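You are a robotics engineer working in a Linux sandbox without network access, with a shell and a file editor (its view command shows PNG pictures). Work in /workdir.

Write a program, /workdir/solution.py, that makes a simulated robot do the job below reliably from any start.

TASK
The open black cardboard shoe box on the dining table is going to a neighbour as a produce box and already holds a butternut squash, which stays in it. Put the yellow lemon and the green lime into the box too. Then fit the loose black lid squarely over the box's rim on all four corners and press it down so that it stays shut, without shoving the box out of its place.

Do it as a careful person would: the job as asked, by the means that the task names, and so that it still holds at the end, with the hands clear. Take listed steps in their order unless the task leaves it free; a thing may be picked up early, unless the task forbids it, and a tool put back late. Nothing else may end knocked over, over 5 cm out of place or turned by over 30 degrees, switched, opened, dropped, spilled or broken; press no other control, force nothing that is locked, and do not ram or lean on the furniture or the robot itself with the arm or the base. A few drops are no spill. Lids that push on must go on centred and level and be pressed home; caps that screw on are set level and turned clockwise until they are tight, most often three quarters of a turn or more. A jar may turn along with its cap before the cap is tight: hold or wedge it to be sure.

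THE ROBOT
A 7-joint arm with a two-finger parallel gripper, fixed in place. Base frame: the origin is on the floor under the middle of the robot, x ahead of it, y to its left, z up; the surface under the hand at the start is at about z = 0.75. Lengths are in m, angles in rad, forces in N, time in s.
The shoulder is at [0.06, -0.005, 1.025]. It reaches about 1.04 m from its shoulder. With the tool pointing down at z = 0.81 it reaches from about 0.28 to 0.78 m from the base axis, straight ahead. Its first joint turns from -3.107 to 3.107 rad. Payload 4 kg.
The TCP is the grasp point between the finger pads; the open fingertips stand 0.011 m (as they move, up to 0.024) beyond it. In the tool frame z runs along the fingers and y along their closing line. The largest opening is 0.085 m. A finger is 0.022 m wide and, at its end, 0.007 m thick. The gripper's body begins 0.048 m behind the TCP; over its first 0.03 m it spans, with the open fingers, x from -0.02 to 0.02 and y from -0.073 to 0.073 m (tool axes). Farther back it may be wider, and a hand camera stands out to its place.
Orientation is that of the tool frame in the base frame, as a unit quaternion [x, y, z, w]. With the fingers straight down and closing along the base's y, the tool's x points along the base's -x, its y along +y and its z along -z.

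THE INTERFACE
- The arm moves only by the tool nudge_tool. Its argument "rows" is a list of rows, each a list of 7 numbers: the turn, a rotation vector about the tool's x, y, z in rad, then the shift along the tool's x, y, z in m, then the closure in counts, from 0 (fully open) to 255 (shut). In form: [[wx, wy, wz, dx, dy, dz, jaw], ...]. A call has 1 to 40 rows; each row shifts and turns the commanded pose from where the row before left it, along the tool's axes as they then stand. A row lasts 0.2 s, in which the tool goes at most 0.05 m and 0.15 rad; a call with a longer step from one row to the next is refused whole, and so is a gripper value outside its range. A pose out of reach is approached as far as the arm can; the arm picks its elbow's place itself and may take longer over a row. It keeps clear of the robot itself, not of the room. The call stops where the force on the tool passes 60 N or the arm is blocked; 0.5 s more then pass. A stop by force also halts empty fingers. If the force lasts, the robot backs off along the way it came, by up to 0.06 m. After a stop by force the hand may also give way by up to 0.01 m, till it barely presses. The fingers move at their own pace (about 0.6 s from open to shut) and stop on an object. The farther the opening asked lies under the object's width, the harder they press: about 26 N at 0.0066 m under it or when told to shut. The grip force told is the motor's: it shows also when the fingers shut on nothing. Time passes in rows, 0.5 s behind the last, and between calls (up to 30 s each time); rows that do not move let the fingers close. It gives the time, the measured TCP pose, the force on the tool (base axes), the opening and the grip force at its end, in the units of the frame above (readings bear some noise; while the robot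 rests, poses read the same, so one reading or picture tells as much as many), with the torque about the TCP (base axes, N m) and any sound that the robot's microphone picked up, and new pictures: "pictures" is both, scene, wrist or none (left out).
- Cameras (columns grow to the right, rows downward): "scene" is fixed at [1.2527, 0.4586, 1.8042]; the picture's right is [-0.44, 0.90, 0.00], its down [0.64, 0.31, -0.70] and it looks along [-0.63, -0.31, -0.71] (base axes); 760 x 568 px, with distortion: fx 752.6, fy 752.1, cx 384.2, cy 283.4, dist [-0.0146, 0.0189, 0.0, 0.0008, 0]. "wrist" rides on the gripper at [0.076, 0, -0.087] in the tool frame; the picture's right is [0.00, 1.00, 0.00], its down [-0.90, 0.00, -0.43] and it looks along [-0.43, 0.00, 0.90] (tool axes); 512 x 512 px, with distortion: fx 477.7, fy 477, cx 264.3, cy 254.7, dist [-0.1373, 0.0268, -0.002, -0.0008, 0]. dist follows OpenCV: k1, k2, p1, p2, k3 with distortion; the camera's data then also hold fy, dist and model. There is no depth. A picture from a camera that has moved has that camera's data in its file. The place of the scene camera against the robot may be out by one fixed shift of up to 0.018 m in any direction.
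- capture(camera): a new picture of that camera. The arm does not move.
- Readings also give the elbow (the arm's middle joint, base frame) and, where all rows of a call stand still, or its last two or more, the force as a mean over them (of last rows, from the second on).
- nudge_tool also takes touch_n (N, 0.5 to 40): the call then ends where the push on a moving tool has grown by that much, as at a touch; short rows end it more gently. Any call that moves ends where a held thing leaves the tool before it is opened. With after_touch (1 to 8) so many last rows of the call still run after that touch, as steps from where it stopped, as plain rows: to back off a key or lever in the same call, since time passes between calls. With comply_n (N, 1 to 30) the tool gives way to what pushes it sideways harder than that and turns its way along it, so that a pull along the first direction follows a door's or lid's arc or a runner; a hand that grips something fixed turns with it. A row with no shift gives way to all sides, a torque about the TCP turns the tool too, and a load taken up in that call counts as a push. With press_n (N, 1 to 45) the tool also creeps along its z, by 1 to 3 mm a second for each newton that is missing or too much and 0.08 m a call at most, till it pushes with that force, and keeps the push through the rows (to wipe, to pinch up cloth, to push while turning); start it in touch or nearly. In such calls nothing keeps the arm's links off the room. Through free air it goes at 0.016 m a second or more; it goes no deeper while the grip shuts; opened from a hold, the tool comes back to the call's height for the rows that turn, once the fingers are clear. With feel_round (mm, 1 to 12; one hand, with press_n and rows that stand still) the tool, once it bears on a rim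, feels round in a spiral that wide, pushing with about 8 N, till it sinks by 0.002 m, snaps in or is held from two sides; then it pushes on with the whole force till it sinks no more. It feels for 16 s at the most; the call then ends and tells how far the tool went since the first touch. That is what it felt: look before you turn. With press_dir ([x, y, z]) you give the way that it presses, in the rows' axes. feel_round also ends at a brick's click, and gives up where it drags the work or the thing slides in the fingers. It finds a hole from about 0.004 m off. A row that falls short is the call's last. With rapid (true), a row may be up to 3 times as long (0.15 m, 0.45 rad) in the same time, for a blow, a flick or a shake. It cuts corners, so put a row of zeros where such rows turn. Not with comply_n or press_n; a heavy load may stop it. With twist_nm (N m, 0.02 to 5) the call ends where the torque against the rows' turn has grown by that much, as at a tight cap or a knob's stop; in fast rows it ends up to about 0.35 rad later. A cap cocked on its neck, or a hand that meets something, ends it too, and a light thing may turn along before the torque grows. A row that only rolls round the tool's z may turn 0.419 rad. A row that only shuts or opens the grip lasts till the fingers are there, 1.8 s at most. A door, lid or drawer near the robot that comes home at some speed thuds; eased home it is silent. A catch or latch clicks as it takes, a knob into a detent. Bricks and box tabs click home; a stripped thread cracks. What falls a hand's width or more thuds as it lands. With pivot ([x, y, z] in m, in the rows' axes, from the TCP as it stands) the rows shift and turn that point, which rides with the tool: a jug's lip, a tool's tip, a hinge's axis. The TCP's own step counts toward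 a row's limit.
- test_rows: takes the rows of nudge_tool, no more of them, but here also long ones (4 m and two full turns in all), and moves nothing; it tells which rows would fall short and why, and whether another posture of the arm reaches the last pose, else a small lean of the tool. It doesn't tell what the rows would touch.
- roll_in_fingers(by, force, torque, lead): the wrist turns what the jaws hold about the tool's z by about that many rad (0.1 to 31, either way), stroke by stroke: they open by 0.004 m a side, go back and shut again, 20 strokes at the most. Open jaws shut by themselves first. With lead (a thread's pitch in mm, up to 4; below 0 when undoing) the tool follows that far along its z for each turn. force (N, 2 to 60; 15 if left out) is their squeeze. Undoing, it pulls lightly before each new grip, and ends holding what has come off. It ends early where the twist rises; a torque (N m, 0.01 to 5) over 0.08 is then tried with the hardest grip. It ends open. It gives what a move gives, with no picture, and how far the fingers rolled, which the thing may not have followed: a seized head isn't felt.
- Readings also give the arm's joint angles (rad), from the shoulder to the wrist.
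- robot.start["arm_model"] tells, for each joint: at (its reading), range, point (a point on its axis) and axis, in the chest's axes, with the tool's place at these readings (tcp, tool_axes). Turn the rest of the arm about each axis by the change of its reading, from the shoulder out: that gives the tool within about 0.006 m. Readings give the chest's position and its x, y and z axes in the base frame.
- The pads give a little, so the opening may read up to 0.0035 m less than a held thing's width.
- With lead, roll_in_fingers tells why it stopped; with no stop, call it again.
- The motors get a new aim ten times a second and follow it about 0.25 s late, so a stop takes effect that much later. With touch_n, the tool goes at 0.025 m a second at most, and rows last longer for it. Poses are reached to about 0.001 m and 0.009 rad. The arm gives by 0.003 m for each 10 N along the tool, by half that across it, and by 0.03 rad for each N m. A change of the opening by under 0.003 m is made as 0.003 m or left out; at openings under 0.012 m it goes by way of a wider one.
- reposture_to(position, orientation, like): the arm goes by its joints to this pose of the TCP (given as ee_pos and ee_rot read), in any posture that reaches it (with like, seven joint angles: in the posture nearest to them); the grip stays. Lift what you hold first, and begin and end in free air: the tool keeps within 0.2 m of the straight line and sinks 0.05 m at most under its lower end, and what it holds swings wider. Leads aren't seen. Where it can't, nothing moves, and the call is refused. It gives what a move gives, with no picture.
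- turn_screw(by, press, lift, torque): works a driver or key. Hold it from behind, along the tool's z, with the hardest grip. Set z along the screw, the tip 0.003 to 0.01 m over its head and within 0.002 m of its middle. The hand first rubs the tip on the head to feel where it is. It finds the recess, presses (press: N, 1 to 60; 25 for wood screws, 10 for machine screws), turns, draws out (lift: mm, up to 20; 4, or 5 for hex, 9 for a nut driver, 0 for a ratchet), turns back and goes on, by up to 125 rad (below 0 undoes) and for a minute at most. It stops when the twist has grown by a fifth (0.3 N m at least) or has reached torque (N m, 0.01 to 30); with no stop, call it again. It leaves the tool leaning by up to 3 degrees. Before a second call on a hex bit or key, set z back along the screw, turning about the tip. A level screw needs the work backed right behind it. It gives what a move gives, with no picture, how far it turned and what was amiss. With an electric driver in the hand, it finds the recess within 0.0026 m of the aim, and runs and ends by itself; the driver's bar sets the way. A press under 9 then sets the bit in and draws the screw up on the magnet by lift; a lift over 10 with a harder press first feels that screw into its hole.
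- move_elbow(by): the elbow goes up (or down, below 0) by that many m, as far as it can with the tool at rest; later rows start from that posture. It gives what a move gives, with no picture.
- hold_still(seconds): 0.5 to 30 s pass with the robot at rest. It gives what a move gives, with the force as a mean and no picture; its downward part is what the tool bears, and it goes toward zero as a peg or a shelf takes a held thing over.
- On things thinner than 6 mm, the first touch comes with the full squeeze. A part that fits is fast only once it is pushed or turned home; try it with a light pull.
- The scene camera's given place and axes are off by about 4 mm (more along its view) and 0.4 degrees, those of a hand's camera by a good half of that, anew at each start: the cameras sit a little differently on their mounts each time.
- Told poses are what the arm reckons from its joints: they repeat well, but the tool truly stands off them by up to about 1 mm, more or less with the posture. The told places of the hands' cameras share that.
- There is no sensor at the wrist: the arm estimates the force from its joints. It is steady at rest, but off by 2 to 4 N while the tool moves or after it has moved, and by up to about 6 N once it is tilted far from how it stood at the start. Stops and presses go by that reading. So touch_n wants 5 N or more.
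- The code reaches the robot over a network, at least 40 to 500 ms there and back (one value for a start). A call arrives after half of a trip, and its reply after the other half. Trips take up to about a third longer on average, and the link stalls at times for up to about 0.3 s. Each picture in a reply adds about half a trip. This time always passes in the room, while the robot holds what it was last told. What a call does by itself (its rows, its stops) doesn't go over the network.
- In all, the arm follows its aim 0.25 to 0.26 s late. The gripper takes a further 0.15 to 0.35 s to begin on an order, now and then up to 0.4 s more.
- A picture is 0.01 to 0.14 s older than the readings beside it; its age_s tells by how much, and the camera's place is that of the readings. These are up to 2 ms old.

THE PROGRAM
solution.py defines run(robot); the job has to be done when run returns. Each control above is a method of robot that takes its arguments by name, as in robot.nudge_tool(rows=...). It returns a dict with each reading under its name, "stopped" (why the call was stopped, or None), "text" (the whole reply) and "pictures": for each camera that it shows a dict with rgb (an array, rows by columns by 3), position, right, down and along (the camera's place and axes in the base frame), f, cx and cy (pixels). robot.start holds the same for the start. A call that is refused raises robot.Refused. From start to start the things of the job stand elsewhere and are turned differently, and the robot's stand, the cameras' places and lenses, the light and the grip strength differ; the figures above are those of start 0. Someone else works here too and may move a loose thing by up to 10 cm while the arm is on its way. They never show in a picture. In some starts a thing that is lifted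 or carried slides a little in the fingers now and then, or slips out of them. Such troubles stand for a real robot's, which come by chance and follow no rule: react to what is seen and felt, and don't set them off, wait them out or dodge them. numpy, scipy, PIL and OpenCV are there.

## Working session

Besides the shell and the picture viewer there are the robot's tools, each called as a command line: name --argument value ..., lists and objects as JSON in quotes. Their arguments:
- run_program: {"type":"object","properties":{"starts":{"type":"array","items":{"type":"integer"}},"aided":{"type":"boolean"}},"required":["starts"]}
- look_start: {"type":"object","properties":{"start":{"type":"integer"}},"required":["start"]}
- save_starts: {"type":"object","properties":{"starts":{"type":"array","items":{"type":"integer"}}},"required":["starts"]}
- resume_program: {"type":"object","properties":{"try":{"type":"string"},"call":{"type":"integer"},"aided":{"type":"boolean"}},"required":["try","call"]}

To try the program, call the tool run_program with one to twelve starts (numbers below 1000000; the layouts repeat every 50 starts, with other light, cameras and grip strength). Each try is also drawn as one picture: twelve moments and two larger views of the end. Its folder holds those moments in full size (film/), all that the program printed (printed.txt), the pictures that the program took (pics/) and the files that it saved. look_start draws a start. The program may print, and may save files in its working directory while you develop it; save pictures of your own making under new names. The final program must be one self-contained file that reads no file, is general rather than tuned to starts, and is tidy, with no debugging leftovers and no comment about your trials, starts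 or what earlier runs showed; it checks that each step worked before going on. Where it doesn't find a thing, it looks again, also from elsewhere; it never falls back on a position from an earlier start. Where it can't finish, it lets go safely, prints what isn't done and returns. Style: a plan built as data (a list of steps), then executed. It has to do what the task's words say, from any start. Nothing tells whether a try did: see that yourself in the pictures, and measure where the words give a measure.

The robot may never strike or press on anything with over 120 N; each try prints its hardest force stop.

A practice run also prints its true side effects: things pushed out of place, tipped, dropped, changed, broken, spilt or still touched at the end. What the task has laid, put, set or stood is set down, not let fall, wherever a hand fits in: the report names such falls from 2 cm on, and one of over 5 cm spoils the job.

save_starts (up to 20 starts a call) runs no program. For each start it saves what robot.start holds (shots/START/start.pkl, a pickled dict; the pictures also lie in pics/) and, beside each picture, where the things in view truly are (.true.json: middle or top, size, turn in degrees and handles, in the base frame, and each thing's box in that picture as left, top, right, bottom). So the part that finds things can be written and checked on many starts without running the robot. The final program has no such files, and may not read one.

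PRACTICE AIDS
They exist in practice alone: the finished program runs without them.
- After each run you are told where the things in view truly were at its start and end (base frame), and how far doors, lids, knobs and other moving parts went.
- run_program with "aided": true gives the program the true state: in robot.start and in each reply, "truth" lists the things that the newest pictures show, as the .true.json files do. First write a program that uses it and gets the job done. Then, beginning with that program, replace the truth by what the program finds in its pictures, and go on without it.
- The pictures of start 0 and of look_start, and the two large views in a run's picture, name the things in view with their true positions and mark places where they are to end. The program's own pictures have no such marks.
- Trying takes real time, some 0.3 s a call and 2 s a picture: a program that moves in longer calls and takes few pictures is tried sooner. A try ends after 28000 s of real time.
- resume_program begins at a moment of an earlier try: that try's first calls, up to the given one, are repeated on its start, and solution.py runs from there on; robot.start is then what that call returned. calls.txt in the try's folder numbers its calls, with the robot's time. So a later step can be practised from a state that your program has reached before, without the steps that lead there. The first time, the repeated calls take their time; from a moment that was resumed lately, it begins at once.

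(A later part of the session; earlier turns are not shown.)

```bash
cd /workdir && cat src/70_steps.py
```

```text
# ---------------------------------------------------------------------------------------------
# The steps
# ---------------------------------------------------------------------------------------------

class Job:
    """The robot's parts, and what it has to undo if a step breaks off."""

    def __init__(self, robot):
        self.room = Room()
        self.arm = Arm(robot, self.room)
        self.eyes = Eyes(robot, self.arm)
        self.box_watch, self.lid_watch = Watch(self.eyes, BOX), Watch(self.eyes, LID)
        self.lid_home = None
        self.way_out, self.trail = [], []
        self.put_back = None

    def back_out(self):
        while self.way_out:
            self.arm.line(self.way_out.pop(0))
        self.arm.rise()

    def let_go(self):
        """Returns what is still held to where it was taken from, and brings the open hand into free air."""
        if self.put_back and self.arm.regrip():
            self.put_back()
        self.put_back, self.arm.load = None, NO_LOAD
        self.back_out()
        self.arm.set_opening(MAX_OPENING)


def survey(job):
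    """Finds the table's edge, the box, the squash and the lid, and calibrates the camera on them."""
    room, eyes = job.room, job.eyes
    for stations in (Eyes.SWEEP, Eyes.WIDER_SWEEP):
        eyes.sweep(stations)
        eyes.camera.balance(eyes.views)
        edge = find_table_edge(eyes.views)
        box = find_rectangle(eyes.views, [view.cardboard() for view in eyes.views], BOX, RIM_Z)
        lid = find_rectangle(eyes.views, [view.black() for view in eyes.views], LID, TABLE_Z + LID[2])
        if edge and box and lid:
            break
    else:
        raise Trouble("the table's edge, the box or the lid is not to be seen")
    eyes.look_down(lid.p, 0.40)
    above = [eyes.look_down(box.p, 0.38, rolls=box.yaw + side + np.array([0, -0.3, 0.3]))
             for side in (np.pi / 2, -np.pi / 2)]
    (box, lid), shares = fit_blocks(eyes.views, [(BOX, True, box, LEVEL), (LID, False, lid, LEVEL)], calibrate=True)
    if shares.min() < 0.45:
        raise Trouble("the outlines of the box and the lid do not fit")
    room.edge, room.box, room.lid = edge, box, lid
    job.lid_home = lid
    job.box_watch.set_on(box)
    room.squash = find_squash(above[0], box) or find_squash(above[1], box)


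def surveyed(job):
    return job.room.squash is not None


def look_closely(job, fruit, rough, from_all_sides):
    """The pose of the fruit that lies about there, from a view from above and views from the sides, or None."""
    radial = unit((rough - SHOULDER) * [1, 1, 0])
    sides = [0.24 * Y - 0.04 * X, -0.24 * Y - 0.04 * X, -0.2 * radial]
    if over_block(rough, job.room.box, BOX, 0):
        sides = [side * 0.1 * job.room.box.R[:, 0] for side in (1, -1, 0.4)]
    sightings = []
    for i, offset in enumerate([-0.02 * radial] + sides):
        view = job.eyes.look(rough + offset + 0.35 * UP, rough)
        seen = [s for s in sight_fruit(view, fruit) if s.misses(rough) < (0.04 if sightings else 0.16)]
        if seen:
            sightings.append(min(seen, key=lambda s: s.misses(rough)))
            rough = sightings[0].at_height(rough[2]) if len(sightings) == 1 else triangulate(sightings)[0]
        elif i == 1 and not sightings:
            return None
        if len(sightings) >= 2 and (i >= 2 or not from_all_sides):
            place, miss = triangulate(sightings)
            if miss > 0.008:
                return None
            top = min(sightings, key=lambda s: s.ray[2])
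            z = TABLE_Z + fruit.width / 2
            z = z if place[2] < z + 0.012 else place[2]
            return level_pose(*top.at_height(z), np.arctan2(top.long_axis[1], top.long_axis[0]))
    return None


def locate(job, fruit, from_all_sides=True):
    """Finds a fruit: where it was last, where earlier pictures show it, or else by sweeping the table again."""
    room, eyes = job.room, job.eyes
    tried, seen_up_to = [], 0
    for stations in ([], Eyes.SWEEP[::-1], Eyes.WIDER_SWEEP):
        eyes.sweep(stations)
        views, seen_up_to = eyes.views[seen_up_to:][-8:], len(eyes.views)
        places = [s.at_height(TABLE_Z + fruit.width / 2) for view in views[::-1] for s in sight_fruit(view, fruit)]
        if fruit in room.fruit:
            places.insert(0, room.fruit.pop(fruit).p)
        for rough in places:
            if all(np.linalg.norm(rough - place) > 0.05 for place in tried):
                tried.append(rough)
                pose = look_closely(job, fruit, rough, from_all_sides)
                if pose:
                    room.fruit[fruit] = pose
                    return
        tried = []
    raise Trouble(f"the {fruit.name} is not to be seen")


def check_unmoved(job, fruit):
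    """Makes sure, from where the hand is, that the fruit still lies where it was measured."""
    view = job.eyes.snap()
    body = job.room.fruit[fruit].place(0.75 * fruit.radii * ball_points(300))
    sight_lines = body + np.linspace(0.1, 1, 40)[:, None, None] * (view.pose.p - body)
    pixels = view.project(body)[None]
    in_sight = (job.room.gap(sight_lines).min(0) > 0.002) & (view.read(view.clear, pixels)[0] > 0.9)
    if in_sight.sum() > 40 and view.read(fruit_mask(view, fruit), pixels)[0, in_sight].mean() < 0.85:
        raise Trouble(f"the {fruit.name} is no longer where it was")


def check_box_unmoved(job):
    if job.box_watch.moved():
        raise Trouble("the box is no longer where it was")


def pick(job, fruit):
    """Takes a fruit and lifts it into free air; gives its pose in the hand."""
    arm, room = job.arm, job.room
    grasp, posture = plan_grasp(arm, fruit, room.clutter(job.eyes.views))
    above = hover(grasp)
    arm.travel(posture, above)
    arm.set_opening(fruit.opening)
    check_unmoved(job, fruit)
    job.way_out = [above]
    arm.line(grasp.backed(0.06))
    check_unmoved(job, fruit)
    if arm.line(grasp, step=0.005, touch=TOUCH_N) and np.linalg.norm(arm.pose.p - grasp.p) > 0.008:
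        raise Trouble(f"the hand met something on its way to the {fruit.name}")
    arm.set_opening(2 * np.linalg.norm(grasp.R[:, 1] @ room.fruit[fruit].R * fruit.radii) + 0.008)
    if not arm.squeeze():
        arm.set_opening(fruit.opening)
        raise Trouble(f"the fingers missed the {fruit.name}")

    def put_back():
        job.back_out()
        arm.travel(posture, above)
        job.way_out = [above]
        lower_and_release(job, grasp)

    job.put_back = put_back
    in_hand = arm.aim.inverse() @ room.fruit[fruit]
    in_hand = Pose(in_hand.p * [1, 0, 1], in_hand.R)
    arm.load = np.array([[*in_hand.p, fruit.length / 2]])
    arm.line(grasp.backed(0.015), step=0.005)
    if not arm.regrip():
        raise Trouble(f"the {fruit.name} did not come up with the fingers")
    job.back_out()
    return in_hand


def lower_and_release(job, goal, at_most=np.inf):
    """Lowers a held fruit till it bears and opens the fingers, unless it bears more than so far above the goal."""
    arm = job.arm
    arm.check_holding()
    arm.line(goal.backed(0.13), step=0.025)
    arm.line(goal.backed(-0.004), step=0.005, touch=TOUCH_N)
    arm.check_holding()
    if arm.pose.p[2] - goal.p[2] > at_most:
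        return False
    arm.set_opening(min(arm.opening + RELEASE, MAX_OPENING))
    job.put_back, arm.load = None, NO_LOAD
    arm.line(arm.aim.backed(0.05), step=0.012)
    return True


def put_in_box(job, fruit):
    arm, room = job.arm, job.room
    if job.box_watch.moved():
        measure_box(job)
    locate(job, fruit)
    if room.in_box(fruit):
        return
    in_hand, blocked = pick(job, fruit), []
    for at_most in (0.016, 0.016, 0.03):
        goal, posture = plan_set_down(arm, fruit, in_hand, blocked)
        arm.travel(posture, hover(goal))
        check_box_unmoved(job)
        job.way_out = [hover(goal)]
        room.fruit[fruit] = goal @ in_hand
        released = lower_and_release(job, goal, at_most)
        job.back_out()
        if released:
            arm.set_opening(MAX_OPENING)
            return
        blocked.append(goal.p)
    raise Trouble(f"the {fruit.name} does not get down to the box's floor")


def lies_in_box(job, fruit):
    locate(job, fruit, from_all_sides=False)
    return job.room.in_box(fruit)


def measure_lid(job):
    """Finds the lid on the table afresh."""
    room, eyes = job.room, job.eyes
    views = []
    for stations in ([], Eyes.SWEEP, Eyes.WIDER_SWEEP):
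        views += eyes.sweep(stations) or [eyes.look_down(job.lid_home.p, 0.50)]
        lid = find_rectangle(views, [view.black() for view in views], LID, TABLE_Z + LID[2])
        if lid and room.edge.local(lid.p)[0] > 0:
            (lid,), share = fit_blocks([eyes.look_down(lid.p, 0.40), views[0]], [(LID, False, lid, LEVEL)])
            if share[0] > 0.45:
                room.lid = lid
                job.lid_watch.set_on(lid)
                return
    raise Trouble("the lid is not to be seen on the table")


def measure_box(job):
    """Finds the open box and the squash in it afresh."""
    room, eyes = job.room, job.eyes
    box = room.box
    for stations in ([], [], Eyes.SWEEP, []):
        views = eyes.sweep(stations) or [eyes.look_down(box.p, 0.38)]
        box = find_rectangle(views, [view.cardboard() for view in views], BOX, RIM_Z) or box
        (fitted,), share = fit_blocks(views[-1:], [(BOX, True, box, LEVEL)])
        if share[0] > 0.8:
            room.move_box(fitted)
            room.squash = find_squash(views[-1], fitted) or room.squash
            job.box_watch.set_on(room.box)
            return
    raise Trouble("the box's rim is not to be seen")


def point_down(job, poses_for, yaw, opening=0.0):
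    """Brings the fingers, pointing down or nearly, above the first of the poses that go with the easiest axes."""
    arm = job.arm
    for lean in (0.0, 0.2, 0.4):
        options = []
        for quarter in range(4):
            axes = turn(UP, yaw + quarter * np.pi / 2) @ TOOL_DOWN
            outwards = unit((poses_for(axes)[0].p - SHOULDER) * [1, 1, 0])
            poses = poses_for(turn(np.cross(outwards, UP), lean) @ axes)
            way = arm.chain([poses[0].at_height(CLEAR_Z)] + poses)
            if way:
                options.append((way[0], way[1][0], poses))
        if options:
            _, posture, poses = min(options, key=lambda option: option[0])
            arm.travel(posture, poses[0].at_height(CLEAR_Z))
            arm.set_opening(opening)
            return poses
    raise Trouble("the place is out of reach")


def touch_lid(job, on_top):
    """Comes down on the lid's top from above."""
    job.way_out = [on_top.at_height(CLEAR_Z)]
    job.arm.line(on_top.shifted(0.015 * UP))
    if not job.arm.line(on_top.shifted(-0.012 * UP), step=0.003, touch=TOUCH_N):
        raise Trouble("the fingers did not meet the lid")


def draw_lid_to_edge(job):
    """Slides the lid under two fingertips till its end overhangs the table, beside the box as it lay at first."""
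    arm, room = job.arm, job.room
    lid = pointing(room.lid, room.edge.R[:, 0])
    goal = room.edge.shifted(room.edge.R @ [LID[0] / 2 - OVERHANG, room.edge.local(job.lid_home.p)[1], LID[2]])
    slide = goal @ lid.inverse()

    def poses_for(axes):
        on_top = Pose(lid.p, axes).backed(fingertip(MAX_OPENING))
        return [on_top, slide @ on_top]

    on_top, _ = point_down(job, poses_for, lid.yaw, MAX_OPENING)
    touch_lid(job, on_top)
    job.way_out = []
    arm.nudge([[0, 0, 0, 0, 0, 0, arm.jaw]] * 8, press_n=20)
    arm.nudge(arm.rows(slide @ arm.aim, 0.004, 0.03)[:40], press_n=20)
    arm.rise()


class HeldLid:
    """Keeps track of how the fingers hold the lid, from the moment that they have shut on it."""

    def __init__(self, job, plan):
        self.job, self.plan, self.grip = job, plan, plan.grip
        self.at_first = self.see() or plan.grip.inverse()
        self.thickness = job.arm.opening

    def see(self):
        """The lid's pose in the tool's frame, or None if it does not show clearly."""
        arm = self.job.arm
        arm.check_holding()
        lid, contrast = fit_held_lid(self.job.eyes.snap(), arm.pose @ self.plan.grip.inverse(), self.plan.side,
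                                     arm.random)
        return arm.pose.inverse() @ lid if contrast > 0.48 else None

    def has_slid(self):
        """Looks at the lid and corrects the grip; tells whether it had to."""
        seen = self.see()
        grip = self.plan.grip @ self.at_first @ seen.inverse() if seen else self.grip
        tilt = np.arccos(min(grip.R[:, 1] @ self.plan.grip.R[:, 1], 1))
        if self.is_tipped() and (not seen or tilt > MOST_TILT):
            raise Trouble("the lid has tipped in the fingers")
        slid = apart(grip.inverse(), self.grip.inverse()) > 0.004
        if slid:
            self.grip = grip
        return slid

    def is_tipped(self):
        """A lid that tips wedges the fingers apart."""
        return self.job.arm.opening > self.thickness + 0.001


def take_lid(job, plan):
    """Pinches the lid's corner and lifts it."""
    arm = job.arm
    above, _, before, grasp = run_up(plan.lid, plan.grip)
    arm.travel(plan.posture, above)
    if job.lid_watch.moved():
        raise Trouble("the lid is no longer where it was")
    job.way_out = [above]
    arm.line(before)
    lid, contrast = fit_held_lid(job.eyes.snap(), plan.lid, plan.side, arm.random)
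    if contrast < 0.35 or apart(lid, plan.lid) > 0.012:
        raise Trouble("the lid is no longer where it was")
    job.way_out = [before, above]
    arm.line(grasp, step=0.01)
    arm.shut()
    if abs(arm.opening - LID[2]) > 0.004:
        arm.set_opening(MAX_OPENING)
        raise Trouble("the fingers missed the lid")
    held = HeldLid(job, plan)

    def put_back():
        job.back_out()
        while job.trail:
            arm.step_to(*job.trail.pop())
        if held.is_tipped():
            held.grip = plan.grip
        else:
            held.has_slid()
        arm.line(plan.lid @ held.grip, step=0.01)
        arm.set_opening(MAX_OPENING)
        job.way_out = [arm.aim.backed(0.05)]

    job.put_back, job.way_out, job.trail = put_back, [], []
    arm.load = np.column_stack([plan.grip.local(LID_BALLS), np.full(len(LID_BALLS), 0.03)])
    job.room.lid = None
    arm.line(grasp.at_height(grasp.p[2] + 0.02), step=0.005)
    arm.line(lift_off(grasp)[-1], step=0.02)
    arm.check_holding()
    if held.is_tipped():
        raise Trouble("the lid has tipped in the fingers")
    job.trail.append((arm.posture, arm.aim))
    return held


def carry_lid(job, plan, held):
    """Swings the lid round till it is over the box."""
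    arm = job.arm
    carry, landing = carry_poses(arm.aim, plan.box, plan.grip, plan.side)
    for ahead in (landing, landing, landing[:3]):
        way = arm.chain(carry + ahead, from_here=True)
        if way:
            break
    else:
        raise Trouble("the arm finds no way to the box with the lid")
    for posture, pose in zip(way[1], carry):
        arm.step_to(posture, pose)
        job.trail.append((posture, pose))
        if held.is_tipped():
            held.has_slid()


def seat_lid(job, plan, held):
    """Hangs the lid's far end over the rim, lets its near end down and draws the fingers out."""
    arm = job.arm
    over, hung, *seats = seating_poses(plan.box, plan.side)
    held.has_slid()
    check_box_unmoved(job)
    job.way_out = [arm.aim]
    for stage, step in ((over, 0.012), (hung, 0.004)):
        for _ in range(3):
            arm.line(stage @ held.grip, step=step, swing=0.02)
            if not held.has_slid():
                break
        job.way_out.insert(0, arm.aim)
    for seat in seats:
        arm.line(seat @ held.grip, step=0.004, swing=0.02)
    arm.set_opening(arm.opening + 0.006)
    job.put_back, arm.load, job.room.lid = None, NO_LOAD, seats[-1]
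    job.way_out = [arm.aim.backed(0.06)]
    arm.line(arm.aim.changed([0, 0, -0.008, plan.side * SLIP_OFF, 0, 0]), step=0.002, swing=0.02)
    job.way_out = [arm.aim.backed(0.052)]
    arm.line(arm.aim.backed(0.033), step=0.002)
    job.back_out()
    arm.set_opening(MAX_OPENING)


def lay_lid(job):
    """Takes the lid by a corner that overhangs the table, carries it to the box and hangs it over the rim."""
    on_table = job.room.lid is not None and job.room.lid.p[2] < RIM_Z
    if not on_table and see_lid_on_box(job):
        return
    for _ in range(3):
        measure_lid(job)
        measure_box(job)
        plan = plan_lid(job.arm)
        if plan:
            held = take_lid(job, plan)
            carry_lid(job, plan, held)
            seat_lid(job, plan, held)
            return
        draw_lid_to_edge(job)
    raise Trouble("no corner of the lid can be taken and carried to the box")


def see_lid_on_box(job):
    """The lid's pose on the box, however it is tilted, or None."""
    room = job.room
    views = [job.eyes.look(room.box.place([end, 0, 0.44]), room.box.p) for end in (-0.1, 0.1)]
    rough = find_rectangle(views, [view.black() for view in views], LID, SHUT_Z)
    if not rough or np.linalg.norm(rough.p - room.box.p) > 0.08:
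        rough = room.box.at_height(SHUT_Z)
    fits = []
    for pitch, roll in ((0, 0), (6, 0), (-6, 0), (0, 9), (0, -9)):
        guess = pointing(rough, room.box.R[:, 0]).changed([0, 0, 0.016 * bool(pitch or roll),
                                                           *np.radians([roll, pitch, 0])])
        (lid,), share = fit_blocks(views, [(LID, False, guess, FREE)], widths=(30, 14, 8, 4, 3))
        fits.append((share[0], lid))
    share, lid = max(fits, key=lambda fit: fit[0])
    top = lid.place(lattice(*(np.linspace(-0.4, 0.4, 9) * s for s in LID[:2]), [0.0])[:, :, 0])
    brown, seen = mosaic(views, [view.tones()[1] > 0.4 for view in views], top)
    if share < 0.45 or brown[seen].mean() > 0.5:
        return None
    room.lid = lid
    return lid


def lid_is_on_box(job):
    return see_lid_on_box(job) is not None


def sits_square(lid):
    heights = corners(lid)[:, 2] - SHUT_Z
    return heights.max() < 0.012 and np.ptp(heights) < 0.010


def square_lid(job):
    """Nudges the side of the lid that hangs low and sticks out, so that the opposite skirt drops over the rim."""
    arm, room = job.arm, job.room
    lid = room.lid
    if sits_square(lid):
        return
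    off = room.box.inverse() @ lid
    outs = [side * np.eye(3)[axis] for axis in (0, 1) for side in (1, -1)]
    out = max(outs, key=lambda out: off.p @ out - (off.R @ (out * LID))[2])
    edge = lid.place(out * LID / 2)
    outwards = unit(lid.R @ out * [1, 1, 0])
    stroke = np.clip(off.p @ out + 0.002, 0.008, 0.03)
    lift = 0.012 * abs(out[1])

    def poses_for(axes):
        touching = edge + np.abs(outwards @ axes[:, :2]) @ [0.011, 0.012] * outwards + 0.004 * UP
        return [Pose(touching + by * outwards + up * UP, axes) for by, up in ((0.014, 0), (-0.002, 0), (-stroke, lift))]

    beside, touching, pushed = point_down(job, poses_for, lid.yaw)
    job.way_out = [beside, beside.at_height(CLEAR_Z)]
    arm.line(beside.shifted(0.04 * UP))
    if arm.line(beside, step=0.005, touch=TOUCH_N):
        raise Trouble("the fingers landed on something beside the lid")
    arm.line(touching, step=0.003)
    arm.line(pushed, step=0.001)
    job.back_out()
    arm.set_opening(MAX_OPENING)


def lid_is_square(job):
    lid = see_lid_on_box(job)
    return lid is not None and sits_square(lid)


def press_lid(job):
    """Presses the middle of the lid till it snaps home."""
    arm, lid = job.arm, job.room.lid
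    on_top, = point_down(job, lambda axes: [Pose(lid.p, axes).backed(fingertip(0))], lid.yaw)
    touch_lid(job, on_top)
    for force in (35, 45):
        arm.nudge([[0, 0, 0, 0, 0, 0, arm.jaw]] * 15, press_n=force)
        if arm.heard_snap:
            break
    job.back_out()
    arm.set_opening(MAX_OPENING)


def lid_is_shut(job):
    return lid_is_square(job) and job.arm.heard_snap


# ---------------------------------------------------------------------------------------------
# The plan
# ---------------------------------------------------------------------------------------------

class Step(NamedTuple):
    goal: str
    action: Callable
    check: Callable
    things: tuple = ()
    tries: int = 6


PLAN = [
    Step("find the box, the squash and the lid", survey, surveyed, tries=3),
    Step("put the lemon into the box", put_in_box, lies_in_box, (LEMON,)),
    Step("put the lime into the box", put_in_box, lies_in_box, (LIME,)),
    Step("lay the lid on the box", lay_lid, lid_is_on_box),
    Step("fit the lid over all four corners", square_lid, lid_is_square),
    Step("press the lid shut", press_lid, lid_is_shut, tries=3),
]


def attempt(job, goal, action, *things):
    """Calls an action and gives its result, or says what went wrong and gives False."""
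    try:
        return action(job, *things)
    except (Trouble, job.arm.robot.Refused) as trouble:
        print(f"{goal}: {trouble}")
        return False


def carry_out(job, step):
    """Does a step till its check passes; tells whether it did."""
    for _ in range(step.tries):
        if attempt(job, step.goal, step.action, *step.things) is not False:
            if attempt(job, step.goal, step.check, *step.things):
                return True
        elif all(attempt(job, "let go", Job.let_go) is False for _ in range(3)):
            break
    return False


def run(robot):
    job = Job(robot)
    for i, step in enumerate(PLAN):
        if not carry_out(job, step):
            print("Not done:", "; ".join(left.goal for left in PLAN[i:]))
            return
    print("The lemon and the lime are in the box, and its lid is shut.")
```

```bash
cd /workdir && cat src/30_vision.py src/40_room.py
```

```text
# ---------------------------------------------------------------------------------------------
# Pictures
# ---------------------------------------------------------------------------------------------

WOOD_RGB = np.array([1.0, 0.68, 0.42])


def hue_saturation_value(rgb):
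    return np.moveaxis(cv2.cvtColor(rgb.astype(np.float32), cv2.COLOR_RGB2HSV), -1, 0)


def between(values, low, high):
    return (values > low) & (values < high)


def disc(radius):
    return cv2.getStructuringElement(cv2.MORPH_ELLIPSE, (2 * radius + 1, 2 * radius + 1))


def camera_pose(picture):
    axes = np.column_stack([picture["right"], picture["down"], picture["along"]])
    return Pose(np.array(picture["position"], float), turn(turn_vector(axes)))


class Camera:
    """What is known about a camera: its colour gains and the error of its mount."""

    def __init__(self):
        self.gains = np.ones(3)
        self.error = np.zeros(6)

    def balance(self, views):
        """Sets the gains so that the table's wood has its usual tone in these views."""
        rgb = np.concatenate([cv2.blur(view.raw, (4, 4))[::4, ::4] for view in views]) / 255
        hue, saturation, value = hue_saturation_value(rgb)
        wood = rgb[between(hue, 12, 34) & between(saturation, 0.42, 0.8) & between(value, 0.2, 0.9)]
        if len(wood) > 1000:
            self.gains = WOOD_RGB / np.median(wood / wood[:, :1], 0)


class View:
    """One picture, with the means to go between its pixels and the base frame."""

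    def __init__(self, picture, camera, hand=None):
        self.camera, self.told = camera, camera_pose(picture)
        self.matrix = np.array([[picture["f"], 0, picture["cx"]],
                                [0, picture.get("fy", picture["f"]), picture["cy"]], [0, 0, 1]])
        self.distortion = np.array(picture.get("dist", np.zeros(5)), float)
        self.raw = np.array(picture["rgb"], np.uint8)
        self.clear = np.zeros(self.raw.shape[:2], np.uint8)
        self.clear[2:-2, 2:-2] = 1
        if hand:
            self.hide_fingers(*hand)

    def colours(self):
        """The picture with the camera's colour cast taken out, from 0 to 1."""
        levels = np.linspace(0, 1, 256)[:, None]
        table = np.where(levels > 0.97, levels, np.minimum(levels * self.camera.gains, 1))
        return cv2.LUT(self.raw, table[None].astype(np.float32))

    def tones(self):
        """Hue, saturation and value."""
        return hue_saturation_value(cv2.GaussianBlur(self.colours(), (0, 0), 1.0))

    def hide_fingers(self, tool, opening):
        for middle, half in list(zip(*hand_blocks(opening)))[:6]:
            self.clear[self.silhouette(tool.place(middle + CUBE * (half + 0.003)), self.told)] = 0

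    def silhouette(self, corners, pose=None):
        """The pixels that a convex body with these corners covers."""
        hull = cv2.convexHull(self.project(corners, pose).astype(np.int32))
        return cv2.fillConvexPoly(np.zeros_like(self.clear), hull, 1) > 0

    @property
    def pose(self):
        return self.told.changed(self.camera.error)

    def project(self, points, pose=None):
        local = (pose or self.pose).local(points)
        x, y = (local[..., i] / np.maximum(local[..., 2], 1e-3) for i in (0, 1))
        k1, k2, p1, p2, k3 = self.distortion
        r2 = np.minimum(x * x + y * y, 1.5)
        radial = 1 + k1 * r2 + k2 * r2 ** 2 + k3 * r2 ** 3
        bent = np.stack([x * radial + 2 * p1 * x * y + p2 * (r2 + 2 * x * x),
                         y * radial + p1 * (r2 + 2 * y * y) + 2 * p2 * x * y], -1)
        return np.clip(bent * np.diag(self.matrix)[:2] + self.matrix[:2, 2], -3000, 3000)

    def rays(self, pixels):
        flat = cv2.undistortPoints(np.array(pixels, float).reshape(-1, 1, 2), self.matrix, self.distortion)[:, 0]
        rays = np.column_stack([flat, np.ones(len(flat))]) @ self.pose.R.T
        return rays / np.linalg.norm(rays, axis=1, keepdims=True)

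    @staticmethod
    def read(image, pixels):
        """The image's values at a 2-d array of pixels."""
        return cv2.remap(image.astype(np.float32), pixels.astype(np.float32), None, cv2.INTER_LINEAR)

    def wood(self):
        hue, saturation, _ = self.tones()
        return between(hue, 19, 32) & between(saturation, 0.40, 0.72)

    def cardboard(self):
        hue, saturation, _ = self.tones()
        return between(hue, 31, 42) & between(saturation, 0.33, 0.85)

    def black(self):
        _, saturation, value = self.tones()
        return (saturation < 0.33) & (value < 0.5)

    def vividness(self):
        """Brightness plus colourfulness: low only on black."""
        red, green, blue = cv2.split(self.colours())
        return 2 * np.maximum(np.maximum(red, green), blue) - np.minimum(np.minimum(red, green), blue)


def mosaic(views, images, points):
    """The mean of the views' images at a 2-d array of points, and which points were seen at all."""
    total, weight = 0, 0
    for view, image in zip(views, images):
        pixels = view.project(points)
        seen = view.read(view.clear, pixels)
        total, weight = total + seen * view.read(image, pixels), weight + seen
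    return total / np.maximum(weight, 1e-6), weight > 0.5


# ---------------------------------------------------------------------------------------------
# Finding the table's edge, the box, the lid and the squash
# ---------------------------------------------------------------------------------------------

CELL = 0.004
GROUND = lattice(np.arange(0.05, 1.2, CELL), np.arange(-0.7, 0.85, CELL), [0.0])[:, :, 0]


def best_match(image, seen, depth_in_shape, reach, yaws, band=0.014, fill=0.0):
    """Where and how turned a shape stands out best from its surround: score, cell and yaw."""
    span = np.arange(-int(reach / CELL), int(reach / CELL) + 1) * CELL
    offsets = lattice(span, span, [0.0])[:, :, 0]
    image, seen = (image * seen).astype(np.float32), seen.astype(np.float32)

    def mean(region):
        kernel = (region / region.sum()).astype(np.float32)
        cover = cv2.filter2D(seen, -1, kernel, borderType=cv2.BORDER_CONSTANT)
        return cv2.filter2D(image, -1, kernel, borderType=cv2.BORDER_CONSTANT) / np.maximum(cover, 1e-3), cover

    best = (-np.inf, None, None)
    for yaw in yaws:
        depth = depth_in_shape(offsets @ turn(UP, yaw))
        inside, cover_in = mean(between(depth, 0, band) + fill * (depth > 0))
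        outside, cover_out = mean(between(depth, -band, 0))
        score = (inside - outside) * np.minimum(1, np.minimum(cover_in, cover_out) / 0.8)
        if score.max() > best[0]:
            best = (score.max(), np.unravel_index(score.argmax(), score.shape), yaw)
    return best


def find_rectangle(views, masks, size, z):
    """The rough pose of a level rectangle at this height that the masks fill, or None."""
    image, seen = mosaic(views, masks, GROUND + z * UP)
    seen &= block_gap(GROUND[..., :2], PLATFORM[0][:2], PLATFORM[1][:2]) > 0
    score, cell, yaw = best_match(image, seen, lambda p: -block_gap(p[..., :2], 0, size[:2] / 2), 0.21,
                                  np.radians(np.arange(0, 180, 3)), fill=0.3)
    return level_pose(*GROUND[cell][:2], z, yaw) if score > 0.4 else None


def find_table_edge(views):
    """A frame on the table's near edge whose x points onto the table, or None.

    The edge is the line with most wood just inside it, most floor just outside it, and no wood farther out.
    """
    wood, seen = mosaic(views, [view.wood() for view in views], GROUND + TABLE_Z * UP)
    points, wood, best = GROUND[seen], wood[seen], (60, None)
    for yaw in np.radians(np.arange(-45, 45, 0.5)):
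        row = np.round(points @ heading(yaw) / CELL).astype(int) + 200
        wood_before, floor_before = (np.cumsum(np.bincount(row, cells, 500)) for cells in (wood, 1 - wood))
        inside, outside = wood_before[6:] - wood_before[3:-3], floor_before[3:-3] - floor_before[:-6]
        score = np.minimum(inside, outside) - (wood_before[3:-3] - wood_before[:-6]) - 0.1 * wood_before[:-6]
        if score.max() > best[0]:
            best = (score.max(), Pose((score.argmax() - 196.5) * CELL * heading(yaw) + TABLE_Z * UP, turn(UP, yaw)))
    return best[1]


SQUASH_BALLS = np.array([(-0.064, 0.051), (-0.045, 0.049), (-0.025, 0.043), (-0.005, 0.037), (0.015, 0.033),
                         (0.035, 0.031), (0.055, 0.030), (0.075, 0.028)])
SQUASH_Z = TABLE_Z + 0.054


def depth_in_squash(points):
    return np.max([r - np.linalg.norm(points - x * X, axis=-1) for x, r in SQUASH_BALLS], 0)


def find_squash(view, box):
    """The pose of the squash (x towards its neck) in a view from above the box, or None."""
    spots = lattice(*(np.arange(-s / 2, s / 2, CELL) for s in BOX[:2]), [SQUASH_Z - RIM_Z])[:, :, 0]
    light, seen = mosaic([view], [np.log(view.tones()[2] + 0.02)], box.place(spots))
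    score, cell, yaw = best_match(light, seen, depth_in_squash, 0.14, np.radians(np.arange(0, 360, 5)), band=0.01)
    return box @ Pose(spots[cell], turn(UP, yaw)) if score > 0.25 else None


def outline(size, pose, eye, open_top):
    """Points on the edges of a black block that show from the eye: place, direction, way to the black side.

    The block's frame lies in the middle of its top. An open top shows as a black-to-brown step all round.
    """
    eye, half, edges = pose.local(eye), size / 2, []
    middle = -half[2] * UP
    faces = [(axis, side) for axis in range(3) for side in (-1, 1)]
    facing = {(axis, side): side * (eye - middle)[axis] > half[axis] for axis, side in faces}
    for a, b in product(faces, faces):
        if a[0] >= b[0]:
            continue
        out_a, out_b = (side * np.eye(3)[axis] for axis, side in (a, b))
        along = np.eye(3)[3 - a[0] - b[0]]
        centre = middle + (out_a + out_b) * half
        if open_top and b == (2, 1):
            centre, black_side = centre - 0.0015 * out_a, out_a
        elif facing[a] != facing[b]:
            black_side = -(out_a + out_b)
            centre = centre + 0.0005 * black_side
        else:
            continue
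        reach = along @ half - 0.008
        edges += [(centre + t * along, along, black_side) for t in np.arange(-reach, reach, 0.008)]
    return np.array(edges).transpose(1, 0, 2)


def seek_edges(view, pose, edges, width):
    """Where the edges show in the view, sought so many pixels to either side.

    Gives the edge points that were found, their pixels, the pixel normals, and how many were in sight.
    """
    points, along, black_side = edges
    pixels = view.project(pose.place(points))
    tangent = view.project(pose.place(points + 0.002 * along)) - pixels
    tangent /= np.linalg.norm(tangent, axis=1, keepdims=True) + 1e-9
    normal = tangent[:, ::-1] * [1, -1]
    normal *= np.sign(np.sum(normal * (pixels - view.project(pose.place(points + 0.002 * black_side))), 1))[:, None]
    across = np.arange(-width - 1, width + 1.01, 0.25)
    lines = pixels[:, None] + across[:, None] * normal[:, None]
    image = view.vividness()
    profile = np.mean([view.read(image, lines + t * tangent[:, None]) for t in range(-2, 3)], 0)
    rise = ndimage.gaussian_filter1d(np.sqrt(profile + 0.02), 3, order=1)[:, 4:-4] * 4
    in_sight = view.read(view.clear, lines).min(1) > 0.9
    found = in_sight & (rise.max(1) > 0.02) & between(rise.argmax(1), 0, rise.shape[1] - 1)
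    hits = pixels + across[4 + rise.argmax(1), None] * normal
    return points[found], hits[found], normal[found], in_sight.sum()


LEVEL = [0, 1, 5]
FREE = [0, 1, 2, 3, 4, 5]
MOUNT_SPREAD = np.array([0.002, 0.002, 0.003, 0.004, 0.004, 0.004])


def fit_blocks(views, blocks, calibrate=False, widths=(14, 8, 4, 3)):
    """Fits blocks (size, open top, rough pose, free axes) to their outlines, and if asked the camera's mount.

    Gives their poses, and for each the share of its outline in sight that was found where it belongs.
    """
    camera, poses = views[0].camera, [block[2] for block in blocks]
    starts = np.cumsum([0] + [len(block[3]) for block in blocks])

    def unpack(x):
        changes = np.zeros((len(blocks), 6))
        for change, block, start in zip(changes, blocks, starts):
            change[block[3]] = x[start:start + len(block[3])]
        return [pose.changed(c) for pose, c in zip(poses, changes)], x[-6:] if calibrate else camera.error

    def misses(x):
        moved, error = unpack(x)
        return [np.sum((view.project(moved[i].place(points), view.told.changed(error)) - hits) * normal, 1)
                for i, view, (points, hits, normal, _) in sought]

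    def residuals(x):
        prior = [x[:starts[-1]] / 0.05] + ([x[-6:] / MOUNT_SPREAD] * 8 if calibrate else [])
        return np.concatenate(misses(x) + prior)

    for width in widths:
        sought = [(i, view, seek_edges(view, poses[i], outline(size, poses[i], view.pose.p, open_top), width))
                  for i, (size, open_top, _, _) in enumerate(blocks) for view in views]
        first = np.concatenate([np.zeros(starts[-1]), camera.error if calibrate else []])
        x = least_squares(residuals, first, loss="cauchy", f_scale=width / 4, x_scale=0.001, max_nfev=25).x
        last = misses(x)
        poses, camera.error = unpack(x)
    good, in_sight = np.zeros((2, len(blocks)))
    for (i, _, found), miss in zip(sought, last):
        good[i] += np.sum(np.abs(miss) < 1.5)
        in_sight[i] += found[3]
    return poses, good / np.maximum(in_sight, 60)


# ---------------------------------------------------------------------------------------------
# Finding the fruit and the things that stand around
# ---------------------------------------------------------------------------------------------

class Fruit(NamedTuple):
    name: str
    length: float
    width: float
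    hues: tuple
    core_hues: tuple
    saturation: float

    @property
    def radii(self):
        return np.array([self.length, self.width, self.width]) / 2

    @property
    def opening(self):
        return min(self.length + 0.019, MAX_OPENING)


LEMON = Fruit("lemon", 0.084, 0.057, (39, 66), (41, 58), 0.66)
LIME = Fruit("lime", 0.059, 0.047, (48, 110), (67, 105), 0.58)


class Sighting(NamedTuple):
    eye: np.ndarray
    ray: np.ndarray
    distance: float
    long_axis: np.ndarray

    def at_height(self, z):
        return self.eye + self.ray * (z - self.eye[2]) / self.ray[2]

    def misses(self, point):
        return np.linalg.norm(np.cross(point - self.eye, self.ray))


def fruit_mask(view, fruit):
    """The pixels of the fruit's colour, with the highlights among them."""
    hue, saturation, value = view.tones()
    coloured = between(hue, *fruit.hues) & (saturation > fruit.saturation - 0.33) & (value > 0.12)
    strong = coloured & between(hue, *fruit.core_hues) & (saturation > fruit.saturation)
    strong = ndimage.binary_opening(strong, disc(2))
    near = ndimage.distance_transform_edt(~strong) < 18
    patches, _ = ndimage.label(coloured & (near | (value > 0.85)))
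    mask = ndimage.binary_fill_holes(np.isin(patches, patches[strong]))
    return cv2.morphologyEx(mask.astype(np.uint8), cv2.MORPH_OPEN, disc(3))


def sight_fruit(view, fruit):
    """The whole, oval patches of the fruit's colour that have its size somewhere just above the table."""
    sightings = []
    for contour in cv2.findContours(fruit_mask(view, fruit), cv2.RETR_EXTERNAL, cv2.CHAIN_APPROX_NONE)[0]:
        hull = cv2.convexHull(contour)
        if cv2.contourArea(contour) < max(120, 0.85 * cv2.contourArea(hull)):
            continue
        if view.read(view.clear, contour).min() < 0.5:
            continue
        rays = view.rays(hull)
        axes = frame(rays.mean(0), view.pose.R[:, 1])
        local = rays @ axes
        m = cv2.moments((1000 * local[:, :2] / local[:, 2:]).astype(np.float32))
        spread, ways = np.linalg.eigh(np.array([[m["mu20"], m["mu11"]], [m["mu11"], m["mu02"]]]) / m["m00"])
        across, lengthways = 4 * np.sqrt(spread) / 1000 + 1 / view.matrix[0, 0]
        ray = unit(axes @ [m["m10"] / m["m00"], m["m01"] / m["m00"], 1000])
        distance = fruit.width / across
        on_table = (TABLE_Z + fruit.width / 2 - view.pose.p[2]) / min(ray[2], -0.05)
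        if 0.68 < distance / on_table < 1.2 and lengthways / across < 1.15 * fruit.length / fruit.width:
            long_axis = axes[:, :2] @ ways[:, 1]
            sightings.append(Sighting(view.pose.p, ray, distance, unit(long_axis - ray * long_axis[2] / ray[2])))
    return sightings


def triangulate(sightings):
    """The point nearest to the sightings' rays, and by how much it misses them."""
    aside = [np.eye(3) - np.outer(s.ray, s.ray) for s in sightings]
    point = np.linalg.lstsq(sum(aside), sum(A @ s.eye for A, s in zip(aside, sightings)), rcond=None)[0]
    return point, max(np.linalg.norm(A @ (point - s.eye)) for A, s in zip(aside, sightings))


def bare_table(view):
    """The pixels that show nothing but the table's top. Glass gives itself away by its edges."""
    light = cv2.GaussianBlur(np.log(view.tones()[2] + 0.03), (0, 0), 0.8)
    smooth = np.abs(light - cv2.GaussianBlur(light, (0, 0), 2.5)) < 0.03
    bare = (view.wood() & smooth & (view.clear > 0)).astype(np.uint8)
    return cv2.dilate(cv2.erode(bare, disc(9)), disc(7))


def find_clutter(views):
    """Points that fill whatever stands on the table: the space through which no view sees the bare top.

    Patches as wide as a plate or a napkin are taken to be flat.
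    """
    masks = [bare_table(view) for view in views]
    standing, points = np.ones(GROUND.shape[:2], np.uint8), []
    for layer, height in enumerate(np.arange(0.008, TALLEST, 0.008)):
        cells = np.nonzero(cv2.dilate(standing, disc(1)))
        spots = GROUND[cells] + (TABLE_Z + height) * UP
        rows = np.resize(spots, (len(spots) // 1000 + 1, 1000, 3))
        free = np.any([view.read(mask, view.project(rows)) > 0.9 for view, mask in zip(views, masks)], 0)
        standing[cells] = ~free.ravel()[:len(spots)]
        if layer == 0:
            standing = cv2.morphologyEx(standing, cv2.MORPH_OPEN, disc(1))
            flat = cv2.dilate(cv2.erode(standing, disc(17)), disc(20))
        if height > FLAT:
            standing[flat > 0] = 0
        points.append(GROUND[standing > 0] + (TABLE_Z + height) * UP)
    return np.vstack(points)


# ---------------------------------------------------------------------------------------------
# The room as it has been seen, and the looking itself
# ---------------------------------------------------------------------------------------------

def ball_points(count):
    """Points spread evenly over the unit sphere."""
    z = 1 - (2 * np.arange(count) + 1) / count
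    angle = np.arange(count) * np.pi * (3 - np.sqrt(5))
    return np.column_stack([np.sqrt(1 - z * z) * np.cos(angle), np.sqrt(1 - z * z) * np.sin(angle), z])


def block_points(size, open_top):
    """Points on the sides, and the top if it has one, of a block whose frame is in the middle of its top."""
    x, y = (np.linspace(-s / 2, s / 2, int(s / 0.006)) for s in size[:2])
    z = np.arange(0, -size[2], -0.015)
    faces = [lattice(x, y[[0, -1]], z), lattice(x[[0, -1]], y, z)] + [lattice(x[::2], y[::2], [0.0])] * (not open_top)
    return np.vstack([face.reshape(-1, 3) for face in faces])


def over_block(points, pose, size, margin):
    return block_gap(pose.local(points)[..., :2], 0, size[:2] / 2) < margin


class Room:
    """Where the table and the things of the job were last seen."""

    def __init__(self):
        self.edge = level_pose(0.18, 0.0, TABLE_Z, 0.0)
        self.box = self.lid = self.squash = None
        self.fruit = {}

    def blocks(self):
        return [(pose, size) for pose, size in ((self.box, BOX), (self.lid, LID)) if pose is not None]

    def table_gap(self, points, height=0.0):
        return block_gap(self.edge.local(points), [1.0, 0.0, height - 1.0], [1.0, 2.0, 1.0])

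    def headroom(self, points):
        return self.table_gap(points, TALLEST)

    def gap(self, points):
        gaps = [block_gap(pose.local(points), -size[2] / 2 * UP, size / 2) for pose, size in self.blocks()]
        return np.min(gaps + [self.table_gap(points, FLAT)], 0)

    def surfaces(self, without):
        """Points on the box, the lid, the squash and the other fruit."""
        parts = [pose.place(block_points(size - [CARD, CARD, 0], size is BOX)) for pose, size in self.blocks()]
        parts += [pose.place(ball_points(200) * fruit.radii) for fruit, pose in self.fruit.items() if fruit != without]
        if self.squash is not None:
            skin = np.vstack([x * X + r * ball_points(500) for x, r in SQUASH_BALLS])
            parts.append(self.squash.place(skin[(depth_in_squash(skin) < 0.001) & (skin[:, 2] > -0.02)]))
        return np.vstack(parts)

    def clutter(self, views):
        """Points that fill whatever else stands on the table."""
        points = find_clutter(views)
        other = self.edge.local(points)[:, 0] > 0
        for pose, size in self.blocks():
            other &= ~over_block(points, pose, size, 0.015)
        for fruit, pose in self.fruit.items():
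            other &= np.linalg.norm(pose.local(points)[:, :2] / (fruit.radii[:2] + 0.014), axis=1) > 1
        return points[other]

    def move_box(self, pose):
        """Takes note of the box's new pose; what lies in it has moved along."""
        pose = pointing(pose, self.box.R[:, 0])
        move = pose @ self.box.inverse()
        self.fruit = {fruit: move @ lying if self.in_box(fruit) else lying for fruit, lying in self.fruit.items()}
        self.box, self.squash = pose, move @ self.squash

    def in_box(self, fruit):
        place = self.fruit[fruit].p
        return over_block(place, self.box, BOX, -0.01) and place[2] + fruit.width / 2 < RIM_Z


class Eyes:
    """Takes the pictures."""

    # Where the camera is and what it looks at, to see the table within reach, and then farther round.
    SWEEP = [((0.38, 0.36, 1.33), (0.42, 0.38)), ((0.42, -0.05, 1.33), (0.50, -0.03)),
             ((0.70, -0.25, 1.25), (0.78, -0.08)), ((0.70, 0.30, 1.25), (0.78, 0.12))]
    WIDER_SWEEP = [((0.62, 0.05, 1.40), (0.80, 0.05)), ((0.55, 0.48, 1.35), (0.68, 0.48)),
                   ((0.42, 0.15, 1.35), (0.38, 0.15)), ((0.35, -0.35, 1.38), (0.42, -0.35)),
                   ((0.62, -0.32, 1.33), (0.78, -0.35))]

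    def __init__(self, robot, arm):
        self.robot, self.arm = robot, arm
        self.camera, self.views = Camera(), []
        picture = robot.start["pictures"]["wrist"]
        self.mount = arm.pose.inverse() @ camera_pose(picture)
        self.keep(picture)
        self.scene_camera = Camera()
        self.scene_camera.balance([View(robot.start["pictures"]["scene"], self.scene_camera)])

    def overview(self):
        return View(self.robot.capture(camera="scene")["pictures"]["scene"], self.scene_camera)

    def keep(self, picture):
        self.views.append(View(picture, self.camera, (self.arm.pose, self.arm.opening)))
        return self.views[-1]

    def snap(self):
        return self.keep(self.robot.capture(camera="wrist")["pictures"]["wrist"])

    def look(self, eye, at, rolls=np.radians(np.arange(0, 360, 45))):
        """A view of a point from this place, or from the nearest one in reach; rolls are the picture's ways down."""
        eye = np.array(eye, float)
        for _ in range(8):
            poses = [Pose(eye, frame(at - eye, heading(roll))) @ self.mount.inverse() for roll in rolls]
            ways = [(self.arm.chain([pose]), pose) for pose in poses if pose.p[2] > CLEAR_Z - 0.02]
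            ways = [(way, pose) for way, pose in ways if way]
            if ways:
                (_, postures), pose = min(ways, key=lambda option: option[0][0])
                self.arm.travel(postures[0], pose)
                return self.snap()
            eye += 0.04 * unit(OPEN_AIR - eye)
        raise NoWay("the camera cannot get there")

    def look_down(self, at, height, **more):
        return self.look(at + height * UP, at, **more)

    def sweep(self, stations):
        """The views from those of the stations that the arm gets to."""
        views = []
        for eye, at in stations:
            with suppress(NoWay):
                views.append(self.look(eye, np.array([*at, TABLE_Z])))
        return views


class Watch:
    """Notices from the scene camera that the box or the lid has been moved: brown then shows where it was black."""

    def __init__(self, eyes, size):
        self.eyes, self.size = eyes, size
        self.pose = self.covered = self.light = None

    def set_on(self, pose):
        """Watches the thing at this pose from now on, but for what the arm or the other thing may hide of it."""
        if self.pose and apart(pointing(pose, self.pose.R[:, 0]), self.pose) < 0.008:
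            return
        arm, view = self.eyes.arm, self.eyes.overview()
        self.pose, self.covered, self.light = pose, view.black(), view.tones()[2]
        for block, size in arm.room.blocks():
            around = view.silhouette(block.place(CUBE * (size / 2 + 0.02) - size[2] / 2 * UP))
            self.covered &= around if size is self.size else ~around
        centres, radii = arm.balls(arm.posture)
        for centre, radius in zip(centres[0], radii):
            self.covered &= ~view.silhouette(centre + CUBE * (radius + 0.015))

    def moved(self):
        """Whether a patch of brown has come to light since the last look."""
        view = self.eyes.overview()
        bared = self.covered & (view.wood() | view.cardboard()) & (view.tones()[2] > 1.25 * self.light)
        self.covered &= ~bared
        return ndimage.binary_opening(bared, disc(1)).sum() > max(0.02 * self.covered.sum(), 100)
```

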